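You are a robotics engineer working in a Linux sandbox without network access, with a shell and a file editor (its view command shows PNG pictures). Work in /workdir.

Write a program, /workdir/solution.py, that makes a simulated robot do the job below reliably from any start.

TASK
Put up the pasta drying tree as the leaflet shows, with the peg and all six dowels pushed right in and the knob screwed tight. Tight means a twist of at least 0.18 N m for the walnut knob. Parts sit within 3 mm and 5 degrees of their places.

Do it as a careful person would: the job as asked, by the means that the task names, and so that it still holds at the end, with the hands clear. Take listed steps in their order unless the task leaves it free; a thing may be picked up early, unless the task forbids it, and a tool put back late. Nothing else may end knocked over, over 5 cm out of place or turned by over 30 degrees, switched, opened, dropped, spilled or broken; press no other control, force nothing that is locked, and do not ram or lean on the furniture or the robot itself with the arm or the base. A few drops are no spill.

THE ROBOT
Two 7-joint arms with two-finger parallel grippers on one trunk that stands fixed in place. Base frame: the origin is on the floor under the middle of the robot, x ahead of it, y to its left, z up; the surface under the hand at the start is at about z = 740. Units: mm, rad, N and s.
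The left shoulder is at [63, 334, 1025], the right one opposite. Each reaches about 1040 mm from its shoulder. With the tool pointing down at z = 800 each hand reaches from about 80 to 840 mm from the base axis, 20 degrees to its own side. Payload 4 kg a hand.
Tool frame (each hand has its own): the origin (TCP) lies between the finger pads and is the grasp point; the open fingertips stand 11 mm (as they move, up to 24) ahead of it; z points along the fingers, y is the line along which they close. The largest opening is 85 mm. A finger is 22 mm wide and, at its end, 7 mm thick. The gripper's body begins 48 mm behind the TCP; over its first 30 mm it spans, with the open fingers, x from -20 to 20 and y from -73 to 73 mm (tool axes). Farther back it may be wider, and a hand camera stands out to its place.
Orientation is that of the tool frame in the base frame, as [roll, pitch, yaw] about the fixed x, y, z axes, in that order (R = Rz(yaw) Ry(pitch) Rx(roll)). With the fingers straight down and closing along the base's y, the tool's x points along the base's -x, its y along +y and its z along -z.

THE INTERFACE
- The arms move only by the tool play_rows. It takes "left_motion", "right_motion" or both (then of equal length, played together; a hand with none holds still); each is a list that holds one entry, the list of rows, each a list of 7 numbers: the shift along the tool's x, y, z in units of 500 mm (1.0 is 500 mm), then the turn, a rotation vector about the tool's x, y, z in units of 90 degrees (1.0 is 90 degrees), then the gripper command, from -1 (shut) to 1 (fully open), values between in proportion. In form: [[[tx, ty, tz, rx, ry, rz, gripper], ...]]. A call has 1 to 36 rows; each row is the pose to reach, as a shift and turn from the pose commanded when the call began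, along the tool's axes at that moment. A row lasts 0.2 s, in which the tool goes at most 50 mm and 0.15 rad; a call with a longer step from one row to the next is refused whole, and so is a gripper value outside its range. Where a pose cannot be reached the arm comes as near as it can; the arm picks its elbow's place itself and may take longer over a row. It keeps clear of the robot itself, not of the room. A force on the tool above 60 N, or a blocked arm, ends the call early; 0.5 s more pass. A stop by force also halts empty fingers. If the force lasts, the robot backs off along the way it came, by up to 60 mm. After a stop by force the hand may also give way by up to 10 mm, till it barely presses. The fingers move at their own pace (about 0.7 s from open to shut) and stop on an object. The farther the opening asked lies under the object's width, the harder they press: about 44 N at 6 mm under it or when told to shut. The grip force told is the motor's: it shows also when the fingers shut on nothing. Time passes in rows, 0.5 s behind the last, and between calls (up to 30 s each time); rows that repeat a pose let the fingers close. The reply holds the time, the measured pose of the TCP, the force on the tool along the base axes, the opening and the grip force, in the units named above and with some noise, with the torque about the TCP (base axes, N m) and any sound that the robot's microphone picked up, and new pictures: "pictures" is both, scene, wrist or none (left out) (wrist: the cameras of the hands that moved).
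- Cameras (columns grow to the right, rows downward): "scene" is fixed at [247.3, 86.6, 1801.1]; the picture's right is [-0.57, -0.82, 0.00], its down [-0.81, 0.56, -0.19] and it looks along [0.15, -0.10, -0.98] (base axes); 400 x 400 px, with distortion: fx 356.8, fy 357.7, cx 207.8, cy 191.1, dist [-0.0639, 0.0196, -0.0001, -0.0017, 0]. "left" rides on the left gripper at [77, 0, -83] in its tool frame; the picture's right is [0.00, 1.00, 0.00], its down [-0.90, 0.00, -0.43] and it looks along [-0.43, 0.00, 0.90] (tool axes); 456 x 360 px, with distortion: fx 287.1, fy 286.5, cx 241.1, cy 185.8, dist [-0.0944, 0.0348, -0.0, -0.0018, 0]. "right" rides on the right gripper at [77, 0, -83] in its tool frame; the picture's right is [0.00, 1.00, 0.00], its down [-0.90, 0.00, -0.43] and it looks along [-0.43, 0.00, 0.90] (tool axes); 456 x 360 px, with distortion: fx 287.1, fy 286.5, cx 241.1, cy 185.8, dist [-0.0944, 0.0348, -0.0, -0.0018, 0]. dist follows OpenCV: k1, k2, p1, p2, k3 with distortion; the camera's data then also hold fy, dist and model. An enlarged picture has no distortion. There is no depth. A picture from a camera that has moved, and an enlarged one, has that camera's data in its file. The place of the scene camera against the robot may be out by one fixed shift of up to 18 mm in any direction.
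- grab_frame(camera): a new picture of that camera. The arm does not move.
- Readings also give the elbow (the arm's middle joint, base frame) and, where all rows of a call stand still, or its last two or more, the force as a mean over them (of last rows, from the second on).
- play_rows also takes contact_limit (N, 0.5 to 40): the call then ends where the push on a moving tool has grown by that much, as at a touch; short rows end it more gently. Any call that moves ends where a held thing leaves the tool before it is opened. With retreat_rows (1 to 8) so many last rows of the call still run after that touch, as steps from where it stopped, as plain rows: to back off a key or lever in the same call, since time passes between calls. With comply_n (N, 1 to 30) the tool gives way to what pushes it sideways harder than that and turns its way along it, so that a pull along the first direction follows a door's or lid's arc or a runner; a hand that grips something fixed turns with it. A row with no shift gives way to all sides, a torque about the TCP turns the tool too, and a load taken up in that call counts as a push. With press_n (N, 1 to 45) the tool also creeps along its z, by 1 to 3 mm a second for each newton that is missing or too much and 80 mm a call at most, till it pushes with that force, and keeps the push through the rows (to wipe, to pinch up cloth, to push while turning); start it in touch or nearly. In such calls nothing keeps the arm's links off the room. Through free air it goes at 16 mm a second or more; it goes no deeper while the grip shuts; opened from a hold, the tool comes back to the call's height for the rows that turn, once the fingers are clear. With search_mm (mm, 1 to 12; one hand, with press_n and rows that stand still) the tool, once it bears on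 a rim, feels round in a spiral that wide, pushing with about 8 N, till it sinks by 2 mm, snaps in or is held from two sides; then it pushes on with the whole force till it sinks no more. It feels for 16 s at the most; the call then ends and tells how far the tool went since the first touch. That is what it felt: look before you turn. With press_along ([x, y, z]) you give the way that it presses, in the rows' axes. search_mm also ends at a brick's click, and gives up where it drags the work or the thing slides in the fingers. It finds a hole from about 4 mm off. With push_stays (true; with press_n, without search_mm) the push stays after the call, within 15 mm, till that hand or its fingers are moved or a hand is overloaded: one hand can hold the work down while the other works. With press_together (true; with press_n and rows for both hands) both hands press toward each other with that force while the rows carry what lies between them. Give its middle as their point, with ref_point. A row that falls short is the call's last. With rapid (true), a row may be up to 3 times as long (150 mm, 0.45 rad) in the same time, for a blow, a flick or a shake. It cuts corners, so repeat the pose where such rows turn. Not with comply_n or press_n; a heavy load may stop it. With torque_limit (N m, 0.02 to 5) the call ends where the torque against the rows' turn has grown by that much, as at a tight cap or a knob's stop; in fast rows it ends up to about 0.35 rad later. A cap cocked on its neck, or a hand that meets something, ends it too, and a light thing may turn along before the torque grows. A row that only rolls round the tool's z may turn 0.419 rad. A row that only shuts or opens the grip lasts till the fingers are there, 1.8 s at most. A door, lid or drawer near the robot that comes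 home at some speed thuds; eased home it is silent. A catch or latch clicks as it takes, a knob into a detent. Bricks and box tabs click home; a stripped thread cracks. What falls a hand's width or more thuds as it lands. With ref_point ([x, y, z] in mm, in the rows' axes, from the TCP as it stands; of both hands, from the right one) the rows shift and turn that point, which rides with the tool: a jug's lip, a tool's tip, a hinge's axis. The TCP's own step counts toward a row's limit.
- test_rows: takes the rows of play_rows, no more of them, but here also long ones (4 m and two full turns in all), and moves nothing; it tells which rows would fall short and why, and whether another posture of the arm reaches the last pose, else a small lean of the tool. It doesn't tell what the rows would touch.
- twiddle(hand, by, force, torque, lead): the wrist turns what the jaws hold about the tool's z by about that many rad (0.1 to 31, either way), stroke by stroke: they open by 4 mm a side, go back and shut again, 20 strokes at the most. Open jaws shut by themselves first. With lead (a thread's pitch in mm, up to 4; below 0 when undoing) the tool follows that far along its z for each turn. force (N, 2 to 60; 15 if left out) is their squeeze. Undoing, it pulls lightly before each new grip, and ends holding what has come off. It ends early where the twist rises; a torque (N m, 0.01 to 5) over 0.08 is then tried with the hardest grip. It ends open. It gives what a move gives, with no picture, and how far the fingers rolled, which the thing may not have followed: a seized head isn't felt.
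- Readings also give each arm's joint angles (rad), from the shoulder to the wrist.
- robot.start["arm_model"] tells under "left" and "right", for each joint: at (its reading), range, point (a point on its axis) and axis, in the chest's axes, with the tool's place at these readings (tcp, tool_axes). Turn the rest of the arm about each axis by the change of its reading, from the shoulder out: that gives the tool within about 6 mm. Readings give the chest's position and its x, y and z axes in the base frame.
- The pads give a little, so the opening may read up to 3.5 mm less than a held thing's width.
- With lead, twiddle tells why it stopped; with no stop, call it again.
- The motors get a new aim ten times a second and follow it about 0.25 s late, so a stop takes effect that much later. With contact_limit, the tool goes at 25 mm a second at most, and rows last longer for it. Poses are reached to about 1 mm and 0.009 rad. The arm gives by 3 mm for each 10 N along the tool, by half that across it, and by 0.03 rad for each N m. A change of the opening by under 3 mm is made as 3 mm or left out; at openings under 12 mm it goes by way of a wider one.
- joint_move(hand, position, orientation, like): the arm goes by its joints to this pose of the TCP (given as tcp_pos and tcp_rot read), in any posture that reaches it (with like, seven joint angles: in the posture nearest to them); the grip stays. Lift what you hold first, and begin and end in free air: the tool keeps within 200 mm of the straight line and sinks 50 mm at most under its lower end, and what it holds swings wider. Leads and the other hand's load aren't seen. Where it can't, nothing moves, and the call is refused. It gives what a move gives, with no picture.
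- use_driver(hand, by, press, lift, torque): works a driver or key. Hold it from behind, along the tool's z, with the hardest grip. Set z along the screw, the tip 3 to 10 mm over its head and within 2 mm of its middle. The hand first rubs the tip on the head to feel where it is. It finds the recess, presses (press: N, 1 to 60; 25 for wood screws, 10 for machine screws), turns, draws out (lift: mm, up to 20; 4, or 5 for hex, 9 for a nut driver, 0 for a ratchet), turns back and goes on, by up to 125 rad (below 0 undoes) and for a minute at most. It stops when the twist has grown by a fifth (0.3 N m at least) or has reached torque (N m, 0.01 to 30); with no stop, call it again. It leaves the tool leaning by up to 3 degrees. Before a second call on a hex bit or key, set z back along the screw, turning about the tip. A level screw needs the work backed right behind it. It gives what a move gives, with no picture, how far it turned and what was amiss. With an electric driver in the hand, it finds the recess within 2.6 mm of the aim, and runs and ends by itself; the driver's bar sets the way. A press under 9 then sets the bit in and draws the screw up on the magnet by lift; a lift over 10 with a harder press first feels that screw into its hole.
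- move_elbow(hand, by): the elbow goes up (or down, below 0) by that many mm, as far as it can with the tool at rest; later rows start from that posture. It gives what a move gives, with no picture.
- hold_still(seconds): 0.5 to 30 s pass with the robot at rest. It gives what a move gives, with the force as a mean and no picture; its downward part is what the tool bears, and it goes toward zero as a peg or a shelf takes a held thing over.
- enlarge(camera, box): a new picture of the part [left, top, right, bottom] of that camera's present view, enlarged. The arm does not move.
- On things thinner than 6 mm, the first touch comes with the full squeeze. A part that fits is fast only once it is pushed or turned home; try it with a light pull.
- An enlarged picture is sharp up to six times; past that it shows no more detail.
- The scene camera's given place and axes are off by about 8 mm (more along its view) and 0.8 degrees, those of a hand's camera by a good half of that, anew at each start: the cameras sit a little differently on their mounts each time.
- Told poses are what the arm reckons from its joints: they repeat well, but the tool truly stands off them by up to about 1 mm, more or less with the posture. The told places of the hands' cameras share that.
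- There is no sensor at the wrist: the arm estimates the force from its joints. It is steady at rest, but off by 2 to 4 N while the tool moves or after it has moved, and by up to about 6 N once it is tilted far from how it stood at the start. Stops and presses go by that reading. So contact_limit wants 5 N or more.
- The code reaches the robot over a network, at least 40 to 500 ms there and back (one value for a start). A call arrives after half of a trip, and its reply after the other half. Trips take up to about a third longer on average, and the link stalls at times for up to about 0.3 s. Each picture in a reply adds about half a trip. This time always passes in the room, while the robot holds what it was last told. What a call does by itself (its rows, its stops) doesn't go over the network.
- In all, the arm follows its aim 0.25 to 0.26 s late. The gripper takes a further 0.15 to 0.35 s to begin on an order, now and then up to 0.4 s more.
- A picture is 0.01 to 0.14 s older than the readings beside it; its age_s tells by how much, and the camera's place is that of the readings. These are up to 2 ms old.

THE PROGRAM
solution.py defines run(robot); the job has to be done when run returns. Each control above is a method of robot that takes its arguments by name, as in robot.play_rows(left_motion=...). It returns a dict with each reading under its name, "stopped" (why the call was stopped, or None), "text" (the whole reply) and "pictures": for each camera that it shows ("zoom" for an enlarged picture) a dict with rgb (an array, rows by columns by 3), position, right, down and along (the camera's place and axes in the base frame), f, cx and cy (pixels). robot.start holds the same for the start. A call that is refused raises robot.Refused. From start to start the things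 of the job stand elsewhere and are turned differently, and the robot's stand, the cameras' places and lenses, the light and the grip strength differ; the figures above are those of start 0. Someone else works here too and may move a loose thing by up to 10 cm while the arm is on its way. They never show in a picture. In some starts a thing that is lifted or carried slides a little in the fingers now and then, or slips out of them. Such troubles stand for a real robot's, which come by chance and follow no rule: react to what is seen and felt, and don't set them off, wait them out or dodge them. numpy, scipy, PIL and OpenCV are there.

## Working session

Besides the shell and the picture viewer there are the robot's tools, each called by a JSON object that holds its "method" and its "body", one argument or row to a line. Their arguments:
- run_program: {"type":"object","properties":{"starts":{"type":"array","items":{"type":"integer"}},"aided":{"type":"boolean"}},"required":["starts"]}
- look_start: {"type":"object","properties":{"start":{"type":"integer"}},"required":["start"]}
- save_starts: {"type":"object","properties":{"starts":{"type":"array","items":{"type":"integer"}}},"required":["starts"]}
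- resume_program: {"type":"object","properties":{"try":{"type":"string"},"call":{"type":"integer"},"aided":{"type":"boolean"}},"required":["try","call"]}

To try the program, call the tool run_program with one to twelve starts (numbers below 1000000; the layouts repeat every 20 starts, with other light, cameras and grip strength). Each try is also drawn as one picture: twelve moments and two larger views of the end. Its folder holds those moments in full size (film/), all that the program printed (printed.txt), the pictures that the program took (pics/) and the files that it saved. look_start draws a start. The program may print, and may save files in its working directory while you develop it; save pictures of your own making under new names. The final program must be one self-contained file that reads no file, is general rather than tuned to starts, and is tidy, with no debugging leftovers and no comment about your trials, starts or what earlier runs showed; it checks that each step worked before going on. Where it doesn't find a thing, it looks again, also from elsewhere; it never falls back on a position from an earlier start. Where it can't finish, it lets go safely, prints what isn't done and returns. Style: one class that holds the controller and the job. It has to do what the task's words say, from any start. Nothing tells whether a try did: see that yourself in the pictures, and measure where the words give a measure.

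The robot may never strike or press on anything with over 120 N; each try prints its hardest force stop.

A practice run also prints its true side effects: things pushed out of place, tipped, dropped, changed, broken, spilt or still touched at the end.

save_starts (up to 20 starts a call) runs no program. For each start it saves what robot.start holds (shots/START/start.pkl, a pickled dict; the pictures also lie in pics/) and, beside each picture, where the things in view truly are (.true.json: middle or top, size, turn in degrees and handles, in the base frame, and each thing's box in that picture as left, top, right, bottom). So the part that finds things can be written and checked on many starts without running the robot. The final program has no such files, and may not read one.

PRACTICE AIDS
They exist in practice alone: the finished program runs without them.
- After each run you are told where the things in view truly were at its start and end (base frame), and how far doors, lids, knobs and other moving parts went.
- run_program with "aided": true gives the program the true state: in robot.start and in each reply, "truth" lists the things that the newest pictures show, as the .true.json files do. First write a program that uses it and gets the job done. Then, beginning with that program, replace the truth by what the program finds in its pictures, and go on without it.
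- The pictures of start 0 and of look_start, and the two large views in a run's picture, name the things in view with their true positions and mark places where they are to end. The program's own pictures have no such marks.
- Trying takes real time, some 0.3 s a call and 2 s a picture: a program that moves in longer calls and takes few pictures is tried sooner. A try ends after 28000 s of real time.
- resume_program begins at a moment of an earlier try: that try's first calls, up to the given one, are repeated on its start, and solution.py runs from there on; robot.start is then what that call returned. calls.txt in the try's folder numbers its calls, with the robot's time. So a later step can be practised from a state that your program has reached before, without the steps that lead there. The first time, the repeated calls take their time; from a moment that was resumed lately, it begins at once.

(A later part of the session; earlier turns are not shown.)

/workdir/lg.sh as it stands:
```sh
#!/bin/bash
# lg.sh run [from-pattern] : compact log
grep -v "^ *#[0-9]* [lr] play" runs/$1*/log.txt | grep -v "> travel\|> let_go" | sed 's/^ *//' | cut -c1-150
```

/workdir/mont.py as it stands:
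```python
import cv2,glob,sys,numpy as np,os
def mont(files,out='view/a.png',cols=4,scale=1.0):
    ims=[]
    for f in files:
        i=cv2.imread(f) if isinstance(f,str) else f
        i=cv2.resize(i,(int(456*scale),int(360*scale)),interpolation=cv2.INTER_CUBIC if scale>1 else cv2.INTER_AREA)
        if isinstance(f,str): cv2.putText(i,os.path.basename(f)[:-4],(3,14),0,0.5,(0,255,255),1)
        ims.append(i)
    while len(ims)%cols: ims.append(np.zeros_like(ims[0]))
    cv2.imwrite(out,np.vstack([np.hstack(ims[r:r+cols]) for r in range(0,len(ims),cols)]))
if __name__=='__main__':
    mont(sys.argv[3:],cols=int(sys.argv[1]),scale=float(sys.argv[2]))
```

```bash
cd /workdir && tail -32 runs/025_start11/log.txt | cut -c1-330 | sed 's/^ *//' | uniq | head -24; ./lg.sh 025_start15 | sed -n '/> fit_peg/,/fit #104/p'; ./lg.sh 025_start15 | grep "mount"; sed -n '/^Mishap/,$p' runs/025_start15/log.txt | grep "foot True" | head -2; python3 mont.py 3 0.55 runs/025_start5/o026.jpg runs/025_start9/o09{2,5}.jpg runs/025_start15/o{092,113}.jpg runs/025_start11/o527.jpg runs/025_start3/o4{27,31}.jpg
```

```text
Mishap: the dowel 4 does not go into its hole. #530
> take_stock() #530
> free_hands() #530
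#531 l play [457.1, 111.0, 982.9] F[-1.0, 1.5, 0.3] T[-0.07, -0.34, 0.29] op 9.6/36 {'contact_limit': 25.0}
#532 r play [518.6, -88.1, 979.2] F[-1.4, -1.5, -0.6] T[0.23, -0.24, -0.13] op 31.3/0 
#533 r play [520.8, -97.7, 1034.8] F[-0.3, 0.2, -1.9] T[0.17, -0.16, 0.09] op 31.3/0 {'contact_limit': 25.0}
#534 r play [520.0, -96.8, 1109.4] F[0.6, -2.6, 2.3] T[0.07, -0.15, 0.13] op 31.3/0 
> travel(right, [ 290. -440. 1130.]) #534
> put_down(left, [463.8 297.7 760.5], 75) #535
> travel(left, [489.8 313.6 849.1]) #535
#537 l play [489.4, 313.4, 836.4] F[0.1, 0.3, 1.5] T[0.03, -0.07, 0.22] op 9.6/36 
#538 l play [490.4, 313.7, 775.5] F[-3.0, -0.3, 5.6] T[-0.13, 0.29, 0.16] op 9.6/36 {'contact_limit': 10.0}
> let_go(left) #538
#539 l play [490.4, 313.7, 775.6] F[-1.8, 0.3, -0.3] T[-0.03, 0.08, 0.18] op 25.5/0 
#540 l play [512.3, 327.4, 810.9] F[-1.2, 1.0, 0.9] T[-0.2, -0.15, 0.27] op 25.5/0 
#541 l play [511.5, 327.0, 1060.3] F[-1.5, 1.4, -0.8] T[-0.33, -0.08, 0.13] op 25.5/0 
> travel(left, [ 290.  420. 1130.]) #541
!! the left hand finds no free way
Mishap: the left hand finds no free way. #541
> take_stock() #541
> free_hands() #541
#542 l play [509.8, 327.3, 1072.7] F[-0.3, 1.1, 0.1] T[-0.25, 0.03, 0.08] op 25.5/0 
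> travel(left, [ 290.  420. 1130.]) #542
!! the left hand finds no free way
> fit_peg() #88
> bring(right, peg, 8) #88
> pick(right, peg, .., ..) #88
fit #92 peg False score 0.38 at [ 503.4 -109.5  748. ] moved [0. 0. 0.] rot [-0.  0. -0.]
> search(right, .., ..) #92
seen #96 {'peg': [499.0, -115.0, 748.0]}
fit #100 peg True score 0.74 at [ 501.2 -118.   748.2] moved [ 2.9 -3.   0.1] rot [-0.1  0.  -0.8]
fit #104 peg True score 0.81 at [ 500.9 -118.1  748.4] moved [-0.2 -0.1  0.2] rot [-0.1  0.1  0. ]
> fit_peg() #146
> bring(right, peg, 8) #146
> pick(right, peg, .., ..) #146
fit #151 peg False score 0.03 at [ 505.2 -114.2  748. ] moved [0. 0. 0.] rot [0. 0. 0.]
> search(right, .., ..) #151
seen #155 {'peg': [413.0, -102.0, 748.0]}
fit #160 peg True score 0.76 at [ 415.2 -105.2  748.3] moved [ 1.5 -2.9  0.2] rot [-0.1  0.1  0.5]
fit #164 peg True score 0.79 at [ 415.1 -105.5  748.3] moved [-0.  -0.3 -0.1] rot [-0.1  0.  -0. ]
> hold_post(121.67820341404568) #168
fit #174 foot True score 0.87 at [452.1  26.3 766.3] moved [ 1.2 -0.9  0.3] rot [-0.4 -0.2  0.2]
> hold_tree(left, [451.5  38.  849.3], 22) #174
> push_in(.., (11, 16, 22), 12) #177
> line_up(..) #177
fit #180 peg True score 0.61 at [480.4 -20.  787.2] moved [-0.8 -0.1  0.1] rot [ 0.1  0.1 -0. ]
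fit #180 foot True score 0.76 at [452.  27. 766.] moved [-0.1  0.7 -0.3] rot [0.2 0.1 0.2]
fit #185 peg True score 0.52 at [455.4  22.8 786.5] moved [-0.1  0.3 -0.8] rot [-0.5 -0.3 -0. ]
fit #185 foot True score 0.82 at [451.5  28.1 766.1] moved [-0.5  1.   0. ] rot [ 0.  -0.  -0.9]
depth peg 40.0
> peg_depth(..) #193
fit #198 foot True score 0.88 at [451.7  28.2 766.1] moved [0.1 0.1 0.1] rot [0.2 0.1 0.4]
fit #198 peg True score 0.79 at [455.2  22.4 787.2] moved [ 0.1 -0.3  0.1] rot [ 0.6  0.5 -0.5]
depth peg 39.7
> fit_head() #198
> bring(right, head, 20, 38) #198
> pick(right, head, .., ..) #198
fit #202 head True score 0.80 at [ 458.5 -426.2  753.3] moved [-2.8 -1.4  0.3] rot [0.1 0.  1.1]
fit #206 head True score 0.84 at [ 458.7 -426.3  752.9] moved [ 0.2 -0.1 -0.4] rot [ 0.  -0.1 -0. ]
> push_in(.., (6, 12, 18), 24) #209
> line_up(..) #209
fit #212 head True score 0.82 at [ 485.7    9.9 1014.7] moved [ 0.1  0.  -0.1] rot [-0.1  0.1  0. ]
fit #212 post True score 0.75 at [451.7  28.3 880.3] moved [-0.1  0.1  0.2] rot [-0.  0.  0.]
fit #217 head True score 0.80 at [452.4  29.1 969.1] moved [-0. -0.  0.] rot [-0.  -0.1  0. ]
fit #217 post True score 0.85 at [451.9  28.5 880.4] moved [0.2 0.2 0.1] rot [-0.2  0.1 -0.1]
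depth head 25.8
> fit_knob() #219
> bring(right, knob, 10, 20) #219
> pick(right, knob, .., ..) #219
fit #224 knob True score 0.73 at [ 430.  -243.8  753.9] moved [-3.  -2.  -0.1] rot [-0.   0.  -0.7]
fit #228 knob True score 0.70 at [ 430.  -243.5  754. ] moved [0.  0.3 0.1] rot [ 0.1  0.1 -0. ]
> line_up(..) #232
fit #235 knob True score 0.76 at [ 432.1   28.2 1018.2] moved [-0.2 -0.6 -0.4] rot [-0.  -0.3 -0. ]
fit #235 head True score 0.75 at [451.8  28.  969.4] moved [-0.3 -0.8 -0.1] rot [ 0.  -0.1  0.2]
depth knob 6.6
#239 r twid [451.9, 28.1, 1016.3] F[-2.2, 1.2, 0.4] T[-0.23, -0.23, -0.14] op 44.9/0 {'by': 12.0, 'force': 15.0, 'torque': 0.27, 'lead': 1.0} fingers 
#240 r twid [452.6, 27.2, 1015.1] F[-1.2, -1.3, 0.3] T[0.25, -0.2, -0.17] op 44.9/0 {'by': 12.0, 'force': 15.0, 'torque': 0.27, 'lead': 1.0} fingers r
#241 r twid [451.4, 27.9, 1013.7] F[0.2, -0.3, 0.6] T[0.1, 0.11, -0.09] op 44.9/0 {'by': 12.0, 'force': 15.0, 'torque': 0.27, 'lead': 1.0} fingers rol
#242 r twid [451.6, 27.2, 1014.0] F[-2.0, 0.0, 1.3] T[0.03, -0.24, -0.12] op 44.9/0 {'by': 12.0, 'force': 15.0, 'torque': 0.27, 'lead': 1.0} fingers r
fit #246 head True score 0.77 at [452.   27.6 969.3] moved [ 0.2 -0.4 -0.1] rot [ 0.1 -0.1 -0.4]
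fit #246 knob True score 0.73 at [452.   27.5 996.2] moved [-0.  -0.1 -0.1] rot [0.  0.1 0. ]
depth knob 12.1
> fit_dowel() #246
> turn_tree([-14.5  25.1  13. ]) #246
fit #250 head True score 0.78 at [451.9  27.5 969.1] moved [-0.1 -0.1 -0.2] rot [ 0. -0. -0.]
> hold_tree(right, [451.9  27.6 995.4], 58) #250
> brace([-14.5  25.1  13. ]) #256
fit #261 head True score 0.87 at [451.9  28.1 969.2] moved [0.1 0.8 0. ] rot [0.1 0.2 0.2]
> start_dowel(dowel 6) #264
> bring(left, dowel 6, 8) #264
> pick(left, dowel 6, .., ..) #264
fit #270 dowel 6 True score 0.95 at [572.1  92.8 761. ] moved [-3.3  0.1 -0. ] rot [ 0.   0.  -0.1]
fit #274 dowel 6 True score 0.87 at [572.  93. 761.] moved [-0.   0.3  0. ] rot [0.  0.  0.1]
!! refused it found no way there; nothing moved
#276 l join [542.4, 101.1, 805.1] F[0.0, 0.0, -1.9] T[0.26, -0.25, -0.12] op 10.0/36 {'like': [-1.71, 0.3, -1.74, 1.9, -0.32, 1.13, 1.41], 'got': [0.0
> line_up(..) #279
fit #282 dowel 6 True score 0.90 at [422.8 136.4 969.5] moved [-0.4 -0.2 -0. ] rot [-0.1 -0.  -0.2]
fit #282 head True score 0.81 at [450.6  27.  969.5] moved [-1.3 -1.1  0.4] rot [-0.2 -0.2 -0.2]
squeeze 7 span 180.9 L [419.3 148.5 983.2] R [467.4 -25.9 979.3] FL [-3.4  9.2  1.4] FR [-3.2 -6.   1.2]
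depth dowel 6 8.7
> squeeze_in(.., 8.669005620309619, 14, 21.24) #285
squeeze 14 span 180.4 L [420.  147.3 983.2] R [468.4 -26.5 979.4] FL [-4.5 16.3 -0.5] FR [ -2.  -13.    2.7]
squeeze 18 span 180.2 L [419.9 147.  982.9] R [468.2 -26.6 979.4] FL [-5.5 20.1 -1.2] FR [ -0.5 -16.4   3.1]
squeeze 21 span 179.8 L [419.9 146.5 982.3] R [468.2 -26.7 979.5] FL [-6.4 23.4 -2.2] FR [ -0.1 -19.7   3.6]
squeeze 1 span 180.7 L [418.3 147.9 982.7] R [466.3 -26.3 978.8] FL [-0.2  3.3 -2.9] FR [-1.7 -0.1  0.5]
> finish_dowel() #291
fit #293 head True score 0.75 at [450.3  27.2 969.4] moved [-0.2  0.2 -0.1] rot [-0.1 -0.   1.2]
fit #293 dowel 6 True score 0.94 at [424.5 120.4 968.8] moved [-2.3 11.5 -0.4] rot [-0.3 -0.1 -0.8]
depth dowel 6 7.3
> push_by_end(..) #293
squeeze 7 span 231.1 L [400.8 203.1 979.8] R [464.3 -19.1 979.5] FL [-0.6  3.1 -2. ] FR [-0.5 -2.9  1.9]
depth dowel 6 7.3
> squeeze_in(.., 7.3302609301593264, 21, 45) #298
squeeze 21 span 185.3 L [407.5 180.5 979.9] R [459.9   2.8 981.3] FL [-1.2  2.7 -1.5] FR [ 0.  -6.9  4.9]
squeeze 1 span 192.9 L [406.6 184.9 979.7] R [459.9  -0.5 979.6] FL [-0.1  2.  -2.1] FR [-1.1 -3.9  2. ]
fit #306 head False score 0.25 at [450.3  27.2 969.4] moved [0. 0. 0.] rot [-0.  0. -0.]
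!! the head is not where it was
!! the head is not where it was
Mishap: the head is not where it was. #306
> take_stock() #306
> free_hands() #306
> find_tree() #312
> survey() #319
> search(left, ..) #319
seen #323 {'dowel 1': [591.0, 154.0, 761.0], 'dowel 2': [582.0, 121.0, 761.0], 'dowel 3': [601.0, 187.0, 761.0], 'dowel 4': [619.0, 253.0, 761.0], 'do
seen #326 {'rest': [597.0, 179.0, 750.0]}
> search(right, ..) #327
> fit_dowel() #327
> turn_tree([-14.5  25.1  13. ]) #327
> brace([-14.5  25.1  13. ]) #327
fit #330 head True score 0.89 at [439.9  29.5 969.2] moved [ 0.6 -1.   0.2] rot [ 0.1  0.1 -0.1]
> finish_dowel() #333
fit #336 head True score 0.72 at [439.   28.5 969.5] moved [-1.  -1.   0.3] rot [-0.1 -0.  -0.1]
fit #336 dowel 6 True score 0.80 at [427.6 122.6 968.3] moved [ 0.  -1.8 -0.7] rot [-0.6 -0.1  0.2]
depth dowel 6 9.2
> push_by_end(..) #336
squeeze 7 span 226.0 L [417.7 206.4 979.6] R [446.7 -17.7 979.7] FL [-0.9  2.9 -1.4] FR [-0.3 -4.8  2.7]
depth dowel 6 9.2
> squeeze_in(.., 9.157163344360896, 21, 45) #341
squeeze 21 span 178.6 L [420.5 182.8 979.4] R [444.4   5.8 980.3] FL [-1.   3.1 -0.8] FR [ 0.  -5.9  4. ]
squeeze 1 span 185.6 L [420.2 187.  979.6] R [444.7   3.  979.4] FL [-1.6  0.5 -1.4] FR [-0.9 -2.8  0.8]
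fit #349 head False score 0.17 at [439.   28.5 969.5] moved [0. 0. 0.] rot [-0.  0.  0.]
!! the head is not where it was
!! the head is not where it was
Mishap: the head is not where it was. #349
> take_stock() #349
> free_hands() #349
> find_tree() #355
> survey() #362
> search(left, ..) #362
seen #366 {'dowel 1': [582.0, 120.0, 761.0], 'dowel 2': [618.0, 252.0, 761.0], 'dowel 3': [602.0, 186.0, 761.0], 'dowel 4': [593.0, 153.0, 761.0], 'do
seen #369 {'rest': [596.0, 179.0, 750.0]}
> search(right, ..) #370
> fit_dowel() #370
> turn_tree([-14.5  25.1  13. ]) #370
fit #373 head True score 0.74 at [427.2  33.4 969.3] moved [ 1.2 -0.   0.3] rot [-0.   0.  -0.1]
> hold_tree(right, [427.2  33.4 995.5], 58) #373
> brace([-14.5  25.1  13. ]) #379
fit #384 head True score 0.87 at [427.8  33.5 969.4] moved [0.3 0.1 0.1] rot [ 0.2  0.2 -0.5]
> finish_dowel() #387
fit #390 head True score 0.71 at [427.   32.3 969.2] moved [-0.9 -1.2 -0.2] rot [-0.  -0.1 -0.1]
fit #390 dowel 6 True score 0.79 at [403.7 124.2 968.1] moved [-0.1 -0.1 -0.1] rot [-0.1 -0.   0. ]
depth dowel 6 9.2
> push_by_end(..) #390
squeeze 7 span 227.8 L [382.3 207.4 980.1] R [440.9 -12.7 979.7] FL [-0.2  2.9 -1. ] FR [-2.  -6.7  0.2]
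depth dowel 6 9.2
> squeeze_in(.., 9.220571499015634, 21, 45) #395
squeeze 21 span 180.2 L [388.9 184.2 979.8] R [435.1  10.  981.7] FL [ 0.   2.5 -1.9] FR [ 0.  -5.2  3.6]
squeeze 1 span 187.8 L [387.4 187.8 979.7] R [436.5   6.5 980. ] FL [-1.3  1.2 -1.2] FR [-0.8 -5.9  2.4]
fit #403 head False score 0.22 at [427.   32.3 969.2] moved [0. 0. 0.] rot [-0. -0.  0.]
!! the head is not where it was
!! the head is not where it was
Mishap: the head is not where it was. #403
> take_stock() #403
> free_hands() #403
> find_tree() #409
> survey() #416
> search(left, ..) #416
seen #420 {'dowel 1': [582.0, 121.0, 761.0], 'dowel 2': [590.0, 154.0, 761.0], 'dowel 3': [601.0, 187.0, 761.0], 'dowel 4': [621.0, 252.0, 761.0], 'do
seen #423 {'rest': [596.0, 180.0, 750.0]}
> search(right, ..) #424
> fit_dowel() #424
> turn_tree([-14.5  25.1  13. ]) #424
fit #427 head True score 0.73 at [415.4  35.4 969. ] moved [ 0.6 -0.3 -0. ] rot [0. 0. 0.]
> hold_tree(right, [415.4  35.4 995.2], 58) #427
> brace([-14.5  25.1  13. ]) #433
fit #438 head True score 0.88 at [415.3  35.3 969.2] moved [ 0.3 -0.3  0.2] rot [0.2 0.3 0. ]
> finish_dowel() #441
fit #444 head True score 0.74 at [414.4  34.3 969.2] moved [-0.9 -1.   0. ] rot [-0.1 -0.1 -0.3]
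fit #444 dowel 6 True score 0.82 at [390.6 126.1 968.1] moved [-0.2  0.  -0. ] rot [-0.  -0.   0.2]
depth dowel 6 9.2
> push_by_end(..) #444
squeeze 7 span 227.9 L [369.5 208.9 978.8] R [428.7 -11.2 978.7] FL [ 0.1  2.4 -2.2] FR [ 0.8 -4.3  1.3]
depth dowel 6 9.2
> squeeze_in(.., 9.153000869428752, 21, 45) #449
squeeze 21 span 181.6 L [375.4 185.5 979. ] R [423.5  10.4 979.9] FL [-0.8  3.  -1.2] FR [-0.8 -6.5  4. ]
squeeze 1 span 190.0 L [374.2 190.  978.9] R [423.7   6.6 978.6] FL [-1.1  0.3 -2.1] FR [ 1.  -4.   1.5]
fit #457 head False score 0.22 at [414.4  34.3 969.2] moved [0. 0. 0.] rot [-0.  0. -0.]
!! the head is not where it was
!! the head is not where it was
Mishap: the head is not where it was. #457
> free_hands() #457
Error SystemError('dev limit') [('work', 1524), ('free_hands', 1111), ('set_fingers', 618), ('play', 607), ('_o', 1563)]
mount [ 2.33 -6.77  4.41] [-0.47  0.19  0.11] foot [ 635.73 -105.48  740.  ] -169.8
mount [0.53 2.15 0.13] [ 0.21 -0.1  -0.09] foot [425.3   4.4 740. ] 114.5
    fit #174 foot True score 0.87 at [452.1  26.3 766.3] moved [ 1.2 -0.9  0.3] rot [-0.4 -0.2  0.2]
      fit #180 foot True score 0.76 at [452.  27. 766.] moved [-0.1  0.7 -0.3] rot [0.2 0.1 0.2]
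```

View /workdir/view/a.png

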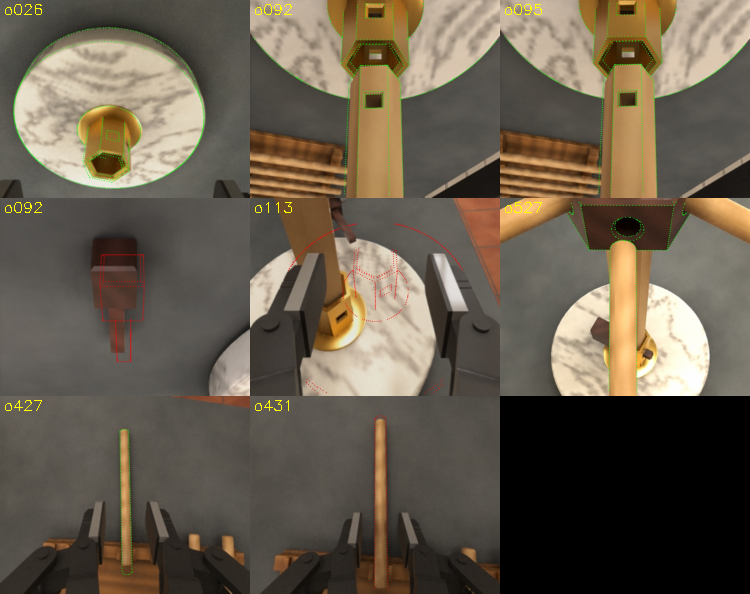

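```bash
cd /workdir && ls && wc -l src/*.py && cat src/a_geom.py
```

```text
build.py
d1.py
d2.py
d3.py
d4.py
d5.py
d_a.txt
d_b.txt
dims.py
dry.py
dry2.py
dry3.py
dry_023.txt
dryall.sh
e1.py
e2.py
e3.py
e4.py
e5.py
e6.py
ed.py
he7.pkl
ik2.py
kin.py
layouts.txt
lg.sh
mont.py
p.py
pics
pre.sh
probe2.py
probe_base.py
q1.py
runs
shots
solution.py
sq.sh
src
src_bak_019
src_bak_022
st.py
start0
t1.py
t2.py
t3.py
t4.py
t5.py
view
vis.py
  522 src/a_geom.py
 1008 src/b_job.py
  106 src/debug.py
 1636 total
"""Puts up the pasta drying tree: post, peg, head, knob and six dowels, in the leaflet's order.

Poses are 4 x 4 matrices in the base frame; lengths are in mm. Parts are found by colour and then
measured by fitting the edges of their models to enlarged pictures of the hand cameras.
"""
from itertools import islice
from types import SimpleNamespace as Record

import cv2
import numpy as np
from scipy.optimize import least_squares
from scipy.spatial import cKDTree
from scipy.spatial.distance import cdist
from scipy.spatial.transform import Rotation

# ---------------------------------------------------------------- poses

EYE = np.eye(4)
UP = np.array([0.0, 0.0, 1.0])
norm = np.linalg.norm
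inv = np.linalg.inv


def rotation(vector):
    return cv2.Rodrigues(np.asarray(vector, float))[0]


def rotvec(matrix):
    return Rotation.from_matrix(matrix[:3, :3]).as_rotvec()


def frame(origin=(0, 0, 0), axes=EYE):
    pose = np.eye(4)
    pose[:3, :3], pose[:3, 3] = axes[:3, :3], origin
    return pose


def shift(x=0.0, y=0.0, z=0.0):
    return frame((x, y, z))


def turn(axis, degrees):
    return frame(axes=rotation(np.eye(3)["xyz".index(axis)] * np.radians(degrees)))


def twist(six):
    return frame(six[:3], rotation(six[3:6]))


def moved(pose, points):
    return np.asarray(points, float) @ pose[:3, :3].T + pose[:3, 3]


def facing(heading, tilt=0.0):
    """Tool axes: fingers down, leaning towards the heading by tilt, with the camera behind them."""
    return turn("z", heading) @ turn("y", 180 - tilt)


def bearing(vector):
    return np.degrees(np.arctan2(vector[1], vector[0]))


def wrapped(degrees, period=360):
    return (degrees + period / 2) % period - period / 2


def gap(a, b):
    """Distance (mm) and angle (degrees) between two poses."""
    return norm(a[:3, 3] - b[:3, 3]), np.degrees(norm(rotvec(inv(a) @ b)))


def between(a, b, share):
    return frame(a[:3, 3] + share * (b[:3, 3] - a[:3, 3]), a[:3, :3] @ rotation(share * rotvec(inv(a) @ b)))


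# ---------------------------------------------------------------- shapes


def solid(sides, profile, at=EYE, hole=False, rings=None):
    """A prism (or, with no sides, a turned body) along z. The profile lists (z, radius to the surface);
    rings are the profile's corners that show as sharp edges."""
    z, r = np.array(profile, float).T
    return Record(sides=sides, z=z, r=r, at=at, back=inv(at), hole=hole,
                  rings=range(len(z)) if rings is None else rings)


def block(low, high, at=EYE):
    low, high = np.array(low, float), np.array(high, float)
    return solid(4, [(-1, 1), (1, 1)], at @ frame((low + high) / 2, np.diag((high - low) / 2)))


def placed(shape, pose):
    return [solid(s.sides, np.c_[s.z, s.r], pose @ s.at, s.hole, s.rings) for s in shape]


ACROSS = turn("y", 90)
FOOT = [solid(0, [(0, 80), (23.9, 80), (25.8, 78.1)], rings=[1]),
        solid(0, [(25.8, 27), (27.2, 27)], rings=[]),
        solid(6, [(25.8, 15.5), (66, 15.5)], rings=[1]),
        solid(6, [(26, 11.25), (64, 11.25), (66, 13.25), (67, 13.25)], hole=True, rings=[1, 2]),
        solid(4, [(-17, 4.8), (-15.5, 4.8), (-14, 3.4), (14, 3.4), (15.5, 4.8), (17, 4.8)],
              shift(z=47) @ ACROSS, hole=True, rings=[1, 4])]
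POST = [solid(6, [(0, 9.5), (1.5, 11), (189.4, 11), (190, 10.4)]),
        solid(6, [(190, 7), (214, 7), (215.5, 5.5)]),
        solid(0, [(215.5, 2.8), (228, 2.8)], rings=[]),
        solid(4, [(-12, 4.5), (-11, 4.5), (-10.2, 3.7), (10.2, 3.7), (11, 4.5), (12, 4.5)],
              shift(z=21) @ ACROSS, hole=True, rings=[1, 2, 3, 4])]
PEG = [solid(4, [(-22, 6.8), (-20.8, 8), (-0.5, 8), (0, 7.5)], rings=[0, 1, 2]),
       solid(4, [(0, 3.25), (38.7, 3.25), (40, 1.95)], rings=[1, 2])]
HEAD = [solid(6, [(0, 27.8), (1.2, 29), (24.8, 29), (26, 27.8)]),
        solid(6, [(-1, 8.75), (0, 8.75), (1.5, 7.25), (24.5, 7.25), (26, 8.75), (27, 8.75)],
              hole=True, rings=[1, 2, 3, 4])]
HEAD += [solid(0, [(11, 5.1), (27.8, 5.1), (29, 6.35), (30, 6.35)], shift(z=13) @ turn("z", 60 * k) @ ACROSS,
               hole=True, rings=[1, 2]) for k in range(6)]
KNOB = [solid(0, [(0, 11.6), (4, 11.6), (8.9, 14.95), (23, 14.95), (26.5, 13.6), (29, 10.2)], rings=[])]
DOWEL = [solid(0, [(-75, 4), (-74, 5), (74, 5), (75, 4)], rings=[])]
REST = [block((-56, -105, 0), (56, 105, 4))] + [block((x, -105, 4), (x + 12, 105, 21)) for x in (-56, 44)]


def within(body, points, skin):
    local = moved(body.back, points)
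    if body.sides:
        angle = np.arange(body.sides // 2) * 2 * np.pi / body.sides
        radius = np.abs(local[..., :2] @ np.array([np.cos(angle), np.sin(angle)])).max(-1)
    else:
        radius = np.hypot(local[..., 0], local[..., 1])
    z = local[..., 2]
    return (z > body.z[0] + skin) & (z < body.z[-1] - skin) & (radius < np.interp(z, body.z, body.r) - skin)


def inside(shape, points):
    found = np.any([within(s, points, 0.06) for s in shape if not s.hole], 0)
    for body in shape:
        if body.hole and found.any():
            found[found] = ~within(body, points[found], -0.02)
    return found


def corners(body, count=96):
    """The body's rings of corners, as an array (rings, corners, 3)."""
    n = body.sides or count
    angle = (np.arange(n) + 0.5) * 2 * np.pi / n
    ring = np.c_[np.cos(angle), np.sin(angle), 0 * angle] / np.cos(np.pi / n) ** (1 if body.sides else 0.5)
    return moved(body.at, ring * body.r[:, None, None] + UP * body.z[:, None, None])


def extent(shape):
    return np.vstack([corners(s, 16).reshape(-1, 3) for s in shape if not s.hole])


def spaced(starts, ends, step):
    """Evenly spaced points on a set of segments, with their directions."""
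    length = norm(ends - starts, axis=1)
    total = np.cumsum(length)
    along = np.arange(step / 2, total[-1], step)
    k = np.searchsorted(total, along)
    direction = (ends - starts)[k] / length[k, None]
    return ends[k] - direction * (total[k] - along)[:, None], direction


def outline(shape, camera, step):
    """Points and directions on all edges of a placed shape that the camera could see."""
    starts, ends = [], []
    for body in shape:
        rings = corners(body)
        loops = [rings[k] for k in body.rings]
        if body.sides and not body.hole:
            starts.append(rings[:-1].reshape(-1, 3))
            ends.append(rings[1:].reshape(-1, 3))
        elif not body.hole:
            points = rings.reshape(-1, 3)
            local = moved(inv(camera), points)
            flat = 1000 * local[:, :2] / np.maximum(local[:, 2:], 5)
            loops.append(points[cv2.convexHull(flat.astype(np.float32), returnPoints=False)[:, 0]])
        starts += loops
        ends += [np.roll(loop, 1, 0) for loop in loops]
    return spaced(np.vstack(starts), np.vstack(ends), step)


def surface(shape, step=7.0):
    """A cloud of points on the outside of a placed shape."""
    cloud = []
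    for body in shape:
        if not body.hole:
            rings = corners(body, 48)
            rings = np.concatenate([0 * rings[:1] + rings[0].mean(0), rings, 0 * rings[:1] + rings[-1].mean(0)])
            for a, b in zip(rings[:-1], rings[1:]):
                for share in np.linspace(0, 1, int(norm(b - a, axis=1).max() / step) + 2):
                    loop = a + share * (b - a)
                    cloud.append(spaced(loop, np.roll(loop, 1, 0), step)[0])
    return np.vstack(cloud)


# ---------------------------------------------------------------- the robot's own shape

SIDE = {"left": 1, "right": -1}
JOINT_SIGNS = {"left": np.array([-1, 1, 1, 1, 1, 1, 1]), "right": np.array([1, 1, -1, 1, -1, 1, -1])}
JOINT_RANGE = np.array([3.054, 2.199, 3.054, 2.53, 3.054, 2.042, 3.054])
UPPER_ARM, FOREARM, HAND = 420.8, 314.3, 309.5


def shoulder(hand):
    return np.array([60.0, 335.0 * SIDE[hand], 1025.0])


def forward(hand, joints):
    """The tool's pose, the elbow and the wrist at these joint angles."""
    angle, axes, points = joints * JOINT_SIGNS[hand], np.eye(3), [shoulder(hand)]
    for k, length in enumerate((UPPER_ARM, FOREARM, HAND)):
        axes = axes @ rotation((0, 0, angle[2 * k])) @ rotation((0, angle[2 * k + 1], 0))
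        points.append(points[-1] + length * axes[:, 2])
    return frame(points[3], axes @ rotation((0, 0, angle[6] + np.pi))), points[1], points[2]


def inverse(hand, pose, swivel):
    """The joint angles that give a tool pose with the elbow swung outwards by swivel degrees, with the wrist
    bent either way, and the elbow's place."""
    span = pose[:3, 3] - HAND * pose[:3, 2] - shoulder(hand)
    reach = norm(span)
    if not 250 < reach < UPPER_ARM + FOREARM - 4:
        return []
    line = span / reach
    along = (UPPER_ARM ** 2 - FOREARM ** 2 + reach ** 2) / (2 * reach)
    rise = rotation(-line * SIDE[hand] * np.radians(swivel)) @ (UP - line * line[2])
    elbow = along * line + np.sqrt(UPPER_ARM ** 2 - along ** 2) * rise / norm(rise)
    angles, axes = [], np.eye(3)
    for link in (elbow, span - elbow, pose[:3, 2]):
        x, y, z = axes.T @ link
        angles += [np.arctan2(y, x), np.arctan2(np.hypot(x, y), z)]
        axes = axes @ rotation((0, 0, angles[-2])) @ rotation((0, angles[-1], 0))
    joints = np.r_[angles, np.radians(bearing(-axes.T @ pose[:3, 0]))] * JOINT_SIGNS[hand]
    flipped = wrapped(joints * [1, 1, 1, 1, 1, -1, 1] + [0, 0, 0, 0, np.pi, 0, np.pi], 2 * np.pi)
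    return [(option, shoulder(hand) + elbow) for option in (joints, flipped)]


def stages(hand, start, goal):
    """Splits a move of the joints into stages, in each of which the tool keeps near a straight line."""
    track = np.array([forward(hand, joints)[0][:3, 3] for joints in np.linspace(start, goal, 15)])
    if norm(track - np.linspace(track[0], track[-1], 15), axis=1).max() < 170:
        return [goal]
    return stages(hand, start, (start + goal) / 2) + stages(hand, (start + goal) / 2, goal)


def fingertip(opening):
    """How far the fingertips stand ahead of the TCP."""
    return np.sqrt(57.15 ** 2 - (opening / 2 - 5.1) ** 2) - 32.0


def fingers(opening):
    """Blocks round the fingers and their links, in the tool frame."""
    y, tip = opening / 2, fingertip(opening)
    lean = np.degrees(np.arcsin((y - 5.1) / 57.15))
    one = [block((-11.8, y, tip - 39), (11.8, y + 8.5, tip + 0.8)),
           block((-14.5, y + 2, tip - 56), (14.5, y + 15, tip - 16)),
           block((-14.5, y + 8, tip - 62), (14.5, y + 34, tip - 40)),
           block((-20.5, -7, -60), (20.5, 7, 7), shift(0, y + 7.6, tip - 44) @ turn("x", -lean)),
           block((-14.5, y + 20, -75), (14.5, 56 + y / 2, tip - 45))]
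    return one + placed(one, turn("z", 180))


def hand_balls(opening):
    """Balls (x, y, z, radius) round the hand, in the tool frame."""
    y, tip = opening / 2, fingertip(opening)
    half = [(x, y + 4, tip - z, 5.5) for x in (-6, 6) for z in (5.5, 14)]
    half += [(x, y + 7.5, tip - z, 8) for x in (-6, 6) for z in (23, 34)]
    half += [(x, y + 8, tip - 46, 10) for x in (-11, 11)]
    half += [(0, y + 21, tip - 53, 15), (0, 42 + y / 4, -56, 19), (0, 20, -68, 22), (60, 25, -145, 27)]
    middle = [(0, 0, z, 42) for z in range(-115, -290, -32)]
    middle += [(-40, 0, -88, 21), (-40, 0, -108, 21), (85, 0, -95, 24), (55, 0, -112, 15)]
    return np.vstack([half, np.array(half) * [1, -1, 1, 1], middle])


def ball_chain(a, b, radius):
    count = int(norm(np.subtract(b, a)) / radius) + 2
    return np.c_[np.linspace(a, b, count), np.full(count, float(radius))]


def ball_gap(a, b):
    return (norm(a[:, None, :3] - b[:, :3], axis=2) - a[:, 3:] - b[:, 3]).min()


# ---------------------------------------------------------------- pictures

WIDTH, HEIGHT = 456, 360
RAY_STEPS = np.r_[0.0, 0.3 * 1.25 ** np.arange(20), np.arange(26, 190, 5)]


def pixels(view, points):
    local = moved(inv(view.camera), points)
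    return local[..., :2] / np.maximum(local[..., 2:], 5) * view.f + view.centre


def on_level(view, uv, z):
    """Where the rays through these pixels meet the level z."""
    flat = (np.asarray(uv, float) - view.centre) / view.f
    rays = np.concatenate([flat, np.ones_like(flat[..., :1])], -1) @ view.camera[:3, :3].T
    return view.camera[:3, 3] + rays * (z - view.camera[2, 3]) / np.minimum(rays[..., 2:], -0.05)


def silhouette(view, shape):
    mask = np.zeros((HEIGHT, WIDTH), np.uint8)
    for body in shape:
        if not body.hole:
            uv = np.clip(pixels(view, corners(body, 24).reshape(-1, 3)), -5000, 5000)
            cv2.fillConvexPoly(mask, cv2.convexHull(uv.round().astype(np.int32)), 1)
    return mask


def grown(mask, size):
    return cv2.dilate(mask.astype(np.uint8), cv2.getStructuringElement(cv2.MORPH_ELLIPSE, (size, size))) > 0


def tones(rgb):
    """Redness, yellowness and lightness of each pixel, on a log scale."""
    log = np.log(cv2.GaussianBlur(rgb.astype(np.float32), (0, 0), 1.0) + 6)
    return np.dstack([log[..., 0] - log[..., 1], log[..., 1] - log[..., 2], log[..., 1]])


def material(view, name, strictness=0):
    """The mask of a material in a picture, told by its colour against that of the table."""
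    red, yellow, light = np.moveaxis(view.tones, 2, 0)
    if name == "walnut":
        mask = (red > 0.07 + 0.025 * strictness) & (yellow < 0.6 * red) & (light < 0.4)
    elif name == "marble":
        mask = (light > 0.42 + 0.1 * strictness) & (red < 0.13) & (yellow < 0.17)
    elif name == "table":
        mask = (abs(red) < 0.07) & (abs(yellow) < 0.09) & (light < 0.42)
    else:
        mask = (red > 0.11) & (yellow > 0.17) & (yellow > 0.6 * red)
        if name == "beech":
            mask &= light - 3 * red > -0.6 + 0.17 * strictness
    return mask & ~view.blind


def blobs(view, mask, level):
    """The patches of a mask, with their holes filled, measured as if they lay at this level."""
    mask = cv2.morphologyEx(mask.astype(np.uint8), cv2.MORPH_OPEN, np.ones((2, 2), np.uint8), anchor=(0, 0))
    mask = cv2.morphologyEx(mask, cv2.MORPH_CLOSE, np.ones((3, 3), np.uint8))
    rim = grown(np.pad(view.blind[1:-1, 1:-1], 1, constant_values=True), 5)
    found = []
    for contour in cv2.findContours(mask, cv2.RETR_EXTERNAL, cv2.CHAIN_APPROX_NONE)[0]:
        if len(contour) >= 16:
            uv = contour[:, 0]
            edge = on_level(view, uv, level)[:, :2].astype(np.float32)
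            m = cv2.moments(edge)
            if m["m00"] > 120:
                size = cv2.minAreaRect(edge)[1]
                patch = cv2.drawContours(np.zeros_like(mask), [contour], 0, 1, -1) > 0
                found.append(Record(middle=np.array([m["m10"] / m["m00"], m["m01"] / m["m00"], level]),
                                    heading=np.degrees(np.arctan2(2 * m["mu11"], m["mu20"] - m["mu02"]) / 2),
                                    area=m["m00"], length=max(size), width=min(size), edge=edge, patch=patch,
                                    whole=not rim[uv[:, 1], uv[:, 0]].any()))
    return found


def disc(view, mask, level, radius):
    """The middle of the disc at this level that the mask fills best, with the least of it round about."""
    x, y = np.mgrid[150:900:4, -600:600:4]
    uv = pixels(view, np.dstack([x, y, 0 * x + level])).astype(np.float32)
    plan = cv2.remap(mask.astype(np.float32), uv[..., 0], uv[..., 1], cv2.INTER_NEAREST)
    out = 4 * np.hypot(*np.mgrid[-30:31, -30:31]) - radius
    best = cv2.filter2D(plan, -1, (out < 0) - 1.5 * ((out > 4) & (out < 36))).argmax()
    return np.array([x.flat[best], y.flat[best], level])


def edge_peaks(view, uv, normals, reach):
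    """Offsets along the normals, and strengths (0 to 1), of the colour edges near these pixels."""
    offsets = np.arange(-reach - 2, reach + 2.01, 0.5)
    tangents = normals[:, ::-1] * [1, -1]
    grid = (uv[:, None, None] + normals[:, None, None] * offsets[:, None, None]
            + tangents[:, None, None] * np.array([-2, 0, 2])[:, None]).reshape(len(uv), -1, 2).astype(np.float32)
    colours = cv2.remap(view.smooth, grid[..., 0], grid[..., 1], cv2.INTER_CUBIC, borderMode=cv2.BORDER_REPLICATE)
    colours = colours.reshape(len(uv), len(offsets), 3, 3).mean(2)
    slope = norm(colours[:, 2:] - colours[:, :-2], axis=2)
    before, here, after = slope[:, :-2], slope[:, 1:-1], slope[:, 2:]
    strength = np.where((here > before) & (here >= after), here, 0)
    place = offsets[2:-2] + 0.25 * (before - after) / np.minimum(before - 2 * here + after, -1e-6)
    best = np.argsort(-strength, 1)[:, :3 + int(reach / 5)]
    strength = np.take_along_axis(strength, best, 1)
    return np.take_along_axis(place, best, 1), strength ** 2 / (strength ** 2 + 16)


def seen_edges(view, shape, others):
    """The visible edge points of a placed shape, their pixels and their normals in the picture."""
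    eye = view.camera[:3, 3]
    depth = norm(extent(shape) - eye, axis=1).mean()
    points, directions = outline(shape, view.camera, 4 * depth / view.f)
    uv = pixels(view, points)
    keep = ((uv > 5) & (uv < [WIDTH - 6, HEIGHT - 6])).all(1)
    for blocker in [shape, view.fingers, *others]:
        rays = (eye - points[keep]) / norm(eye - points[keep], axis=1)[:, None]
        keep[keep] = ~inside(blocker, points[keep, None] + rays[:, None] * RAY_STEPS[:, None]).any(1)
    tangents = pixels(view, points[keep] + 0.1 * directions[keep]) - uv[keep]
    return points[keep], uv[keep], tangents[:, ::-1] * [1, -1] / (norm(tangents, axis=1)[:, None] + 1e-9)


def fit(shape, views, start, spread, pivot, others=()):
    """Refines the pose of a shape from its edges. spread gives the doubt in the start pose, as shifts and
    turns in the frame pivot. The score is the share of the model's visible edges that the pictures confirm;
    it is low too if they fail to confirm the few edges that fix the shape along its axis."""
    spread, x = np.array(spread, float), np.zeros(6)
    draws = np.random.default_rng(0).normal(size=(400, 6)) * np.linspace(0, 1.3, 400)[:, None]

    def change(x):
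        return pivot @ twist(x * spread) @ inv(pivot)

    def matches(delta, blur):
        error = offset - (delta @ slopes.T)[..., None]
        return strength * np.exp(-0.5 * (error / blur) ** 2)

    def settle(delta, blurs):
        for blur in blurs:
            weights = matches(delta, blur)
            rows, best = np.arange(len(weights)), weights.argmax(1)
            weighted = slopes.T * weights[rows, best] / (8 * blur ** 2)
            delta = np.linalg.solve(weighted @ slopes + np.eye(6), weighted @ offset[rows, best] - x)
        return delta

    for stage in range(3):
        slopes, samples = [], []
        for view in views:
            points, uv, normals = seen_edges(view, placed(shape, change(x) @ start), others)
            if len(points):
                nudged = [pixels(view, moved(change(x + 1e-3 * d) @ inv(change(x)), points)) for d in np.eye(6)]
                slopes.append(1e3 * ((np.array(nudged) - uv) * normals).sum(2).T)
                samples.append((view, uv, normals))
        if sum(map(len, slopes)) < 20:
            return Record(pose=start, score=0.0, support=-1e3)
        slopes = np.vstack(slopes)
        reach = np.clip(2.5 * np.percentile(norm(slopes, axis=1), 80), 5, 60) if stage == 0 else 5
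        offset, strength = (np.vstack(a) for a in zip(*[edge_peaks(*s, reach) for s in samples]))
        if stage == 0:
            order = np.argsort(-matches(draws, reach / 8).max(2).sum(1))[:6]
            tries = [settle(d, np.geomspace(max(reach / 6, 1.5), 1, 14)) for d in draws[order]]
            delta = max(tries, key=lambda d: matches(d, 1.0).max(1).sum() - 2 * d @ d)
        else:
            delta = settle(np.zeros(6), np.geomspace(2.0 / stage, 0.7, 10))
        x = x + delta
    agreement = matches(delta, 0.8).max(1)
    endwise = (slopes[:, :3] / spread[:3] @ pivot[:3, :3].T @ start[:3, 2]) ** 2
    score = min(agreement.mean(), 0.15 + (agreement @ endwise + 1) / (endwise.sum() + 1))
    return Record(pose=change(x) @ start, score=score, support=(agreement - 0.4).sum())


def centroid(mask):
    m = cv2.moments(mask.astype(np.uint8))
    return np.array([m["m10"], m["m01"]]) / max(m["m00"], 1)


def guesses(view, blob, part, floor):
    """The ways that a part could lie on a floor to make this patch, with their overlaps, the best first."""
    found, middle = [], centroid(blob.patch)
    for lie, headings in part.lies:
        level = floor + moved(lie, part.middle)[2]
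        spot = on_level(view, middle, level)
        for heading in headings:
            pose = shift(*spot[:2], floor) @ turn("z", blob.heading + heading) @ lie
            drawn = (silhouette(view, placed(part.shape, pose)) > 0) & ~view.blind
            pose = frame(spot - on_level(view, centroid(drawn), level)) @ pose
            drawn = (silhouette(view, placed(part.shape, pose)) > 0) & ~view.blind
            found.append(Record(pose=pose, overlap=(drawn & blob.patch).sum() / (drawn | blob.patch).sum()))
    return sorted(found, key=lambda guess: -guess.overlap)


# ---------------------------------------------------------------- the parts

TABLE = 740.0
FLIP = turn("x", 180)
SIXTHS = [turn("z", 60 * k) for k in range(6)]
HALVES = SIXTHS[::3]


def grip(at, heading, tilt, width, beyond, toll=0):
    """The tool's pose on a part, with the fingertips standing `beyond` past the origin of `at`.
    A grip with a toll is taken only where the others are awkward."""
    return Record(pose=at @ facing(heading, tilt) @ shift(z=beyond - fingertip(width)), width=width, toll=toll)


def prod(point, heading, tilt, opening):
    """The tool's pose that sets the foremost edge of the leaning fingertips on a point."""
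    return grip(frame(point), heading, tilt, opening, 0).pose @ shift(x=11 * np.sign(tilt))


def lying(height, middle):
    return shift(z=height) @ ACROSS @ shift(z=-middle)


def part(shape, colour, middle, length, width, lies, grips, spare=(), lead=EYE, depth=0.0):
    """length and width bound its patch in a picture; lies are its poses at rest, with the headings worth
    trying; grips suit its joint, spare ones only move it; lead is the frame of the end that goes in first,
    and depth how far it goes in."""
    cloud = surface(shape, 5.0)
    skin = cloud[np.unique((cloud // 14).astype(int), axis=0, return_index=True)[1]]
    return Record(shape=shape, colour=colour, middle=np.array([0, 0, middle]), length=length, width=width,
                  lies=lies, grips=grips, spare=[*grips, *spare], lead=lead, depth=depth, cloud=cKDTree(cloud), skin=skin)


SIDEWAYS = inv(ACROSS)
PARTS = {
    "foot": part(FOOT, "marble", 26, (145, 195), (135, 185), [(EYE, [0])],
                 [grip(s @ shift(z=44), 90, 0, 31, 0) for s in SIXTHS]),
    "post": part(POST, "beech", 114, (185, 260), (16, 45), [(lying(11, 114), [0, 180])],
                 [grip(s @ shift(z=95) @ SIDEWAYS, 0, tilt, 25.4, 2.4, toll)
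                  for s in SIXTHS for tilt, toll in ((-45, 0), (-33, 2))],
                 [grip(s @ shift(z=105) @ SIDEWAYS, heading, tilt, 25.4, 4)
                  for s in SIXTHS for heading in (0, 180) for tilt in (0, -25)], FLIP, 40),
    "peg": part(PEG, "walnut", 9, (40, 85), (12, 36), [(lying(8, 9), [0, 180])],
                [grip(SIDEWAYS @ shift(-11, 0, -1), 0, 30, 16, 0)],
                [grip(SIDEWAYS @ shift(x=-9), heading, tilt, 16, beyond)
                 for heading in (0, 180) for tilt, beyond in ((0, 5), (-25, 1.5), (25, 1.5))], shift(z=40), 40),
    "head": part(HEAD, "walnut", 13, (58, 100), (50, 85), [(EYE, range(0, 60, 10))],
                 [grip(s @ shift(z=6), 90, 0, 58, 0) for s in SIXTHS],
                 [grip(s @ shift(z=13), 90, -30, 58, 4, 1) for s in SIXTHS], FLIP, 25.5),
    "knob": part(KNOB, "walnut", 14, (25, 55), (22, 42), [(EYE, [0])],
                 [grip(s @ shift(z=6), 0, 0, 30, 0) for s in SIXTHS],
                 [grip(s @ shift(z=15), 0, -30, 30, 6, 1) for s in SIXTHS], FLIP, 12),
    "dowel": part(DOWEL, "beech", 0, (130, 175), (5, 19), [(lying(5, 0), [0])],
                  [grip(SIDEWAYS @ shift(x=-x), 180, -tilt, 10, beyond, toll)
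                   for x, tilt, beyond, toll in ((19, 40, 8.5, 0), (21, 35, 8.5, 0), (21, 28, -1, 5))],
                  [grip(SIDEWAYS, 0, 0, 10, 4)], shift(z=75), 19),
    "rest": part(REST, "wood", 10, (190, 245), (105, 185), [(EYE, [90])], []),
}
```

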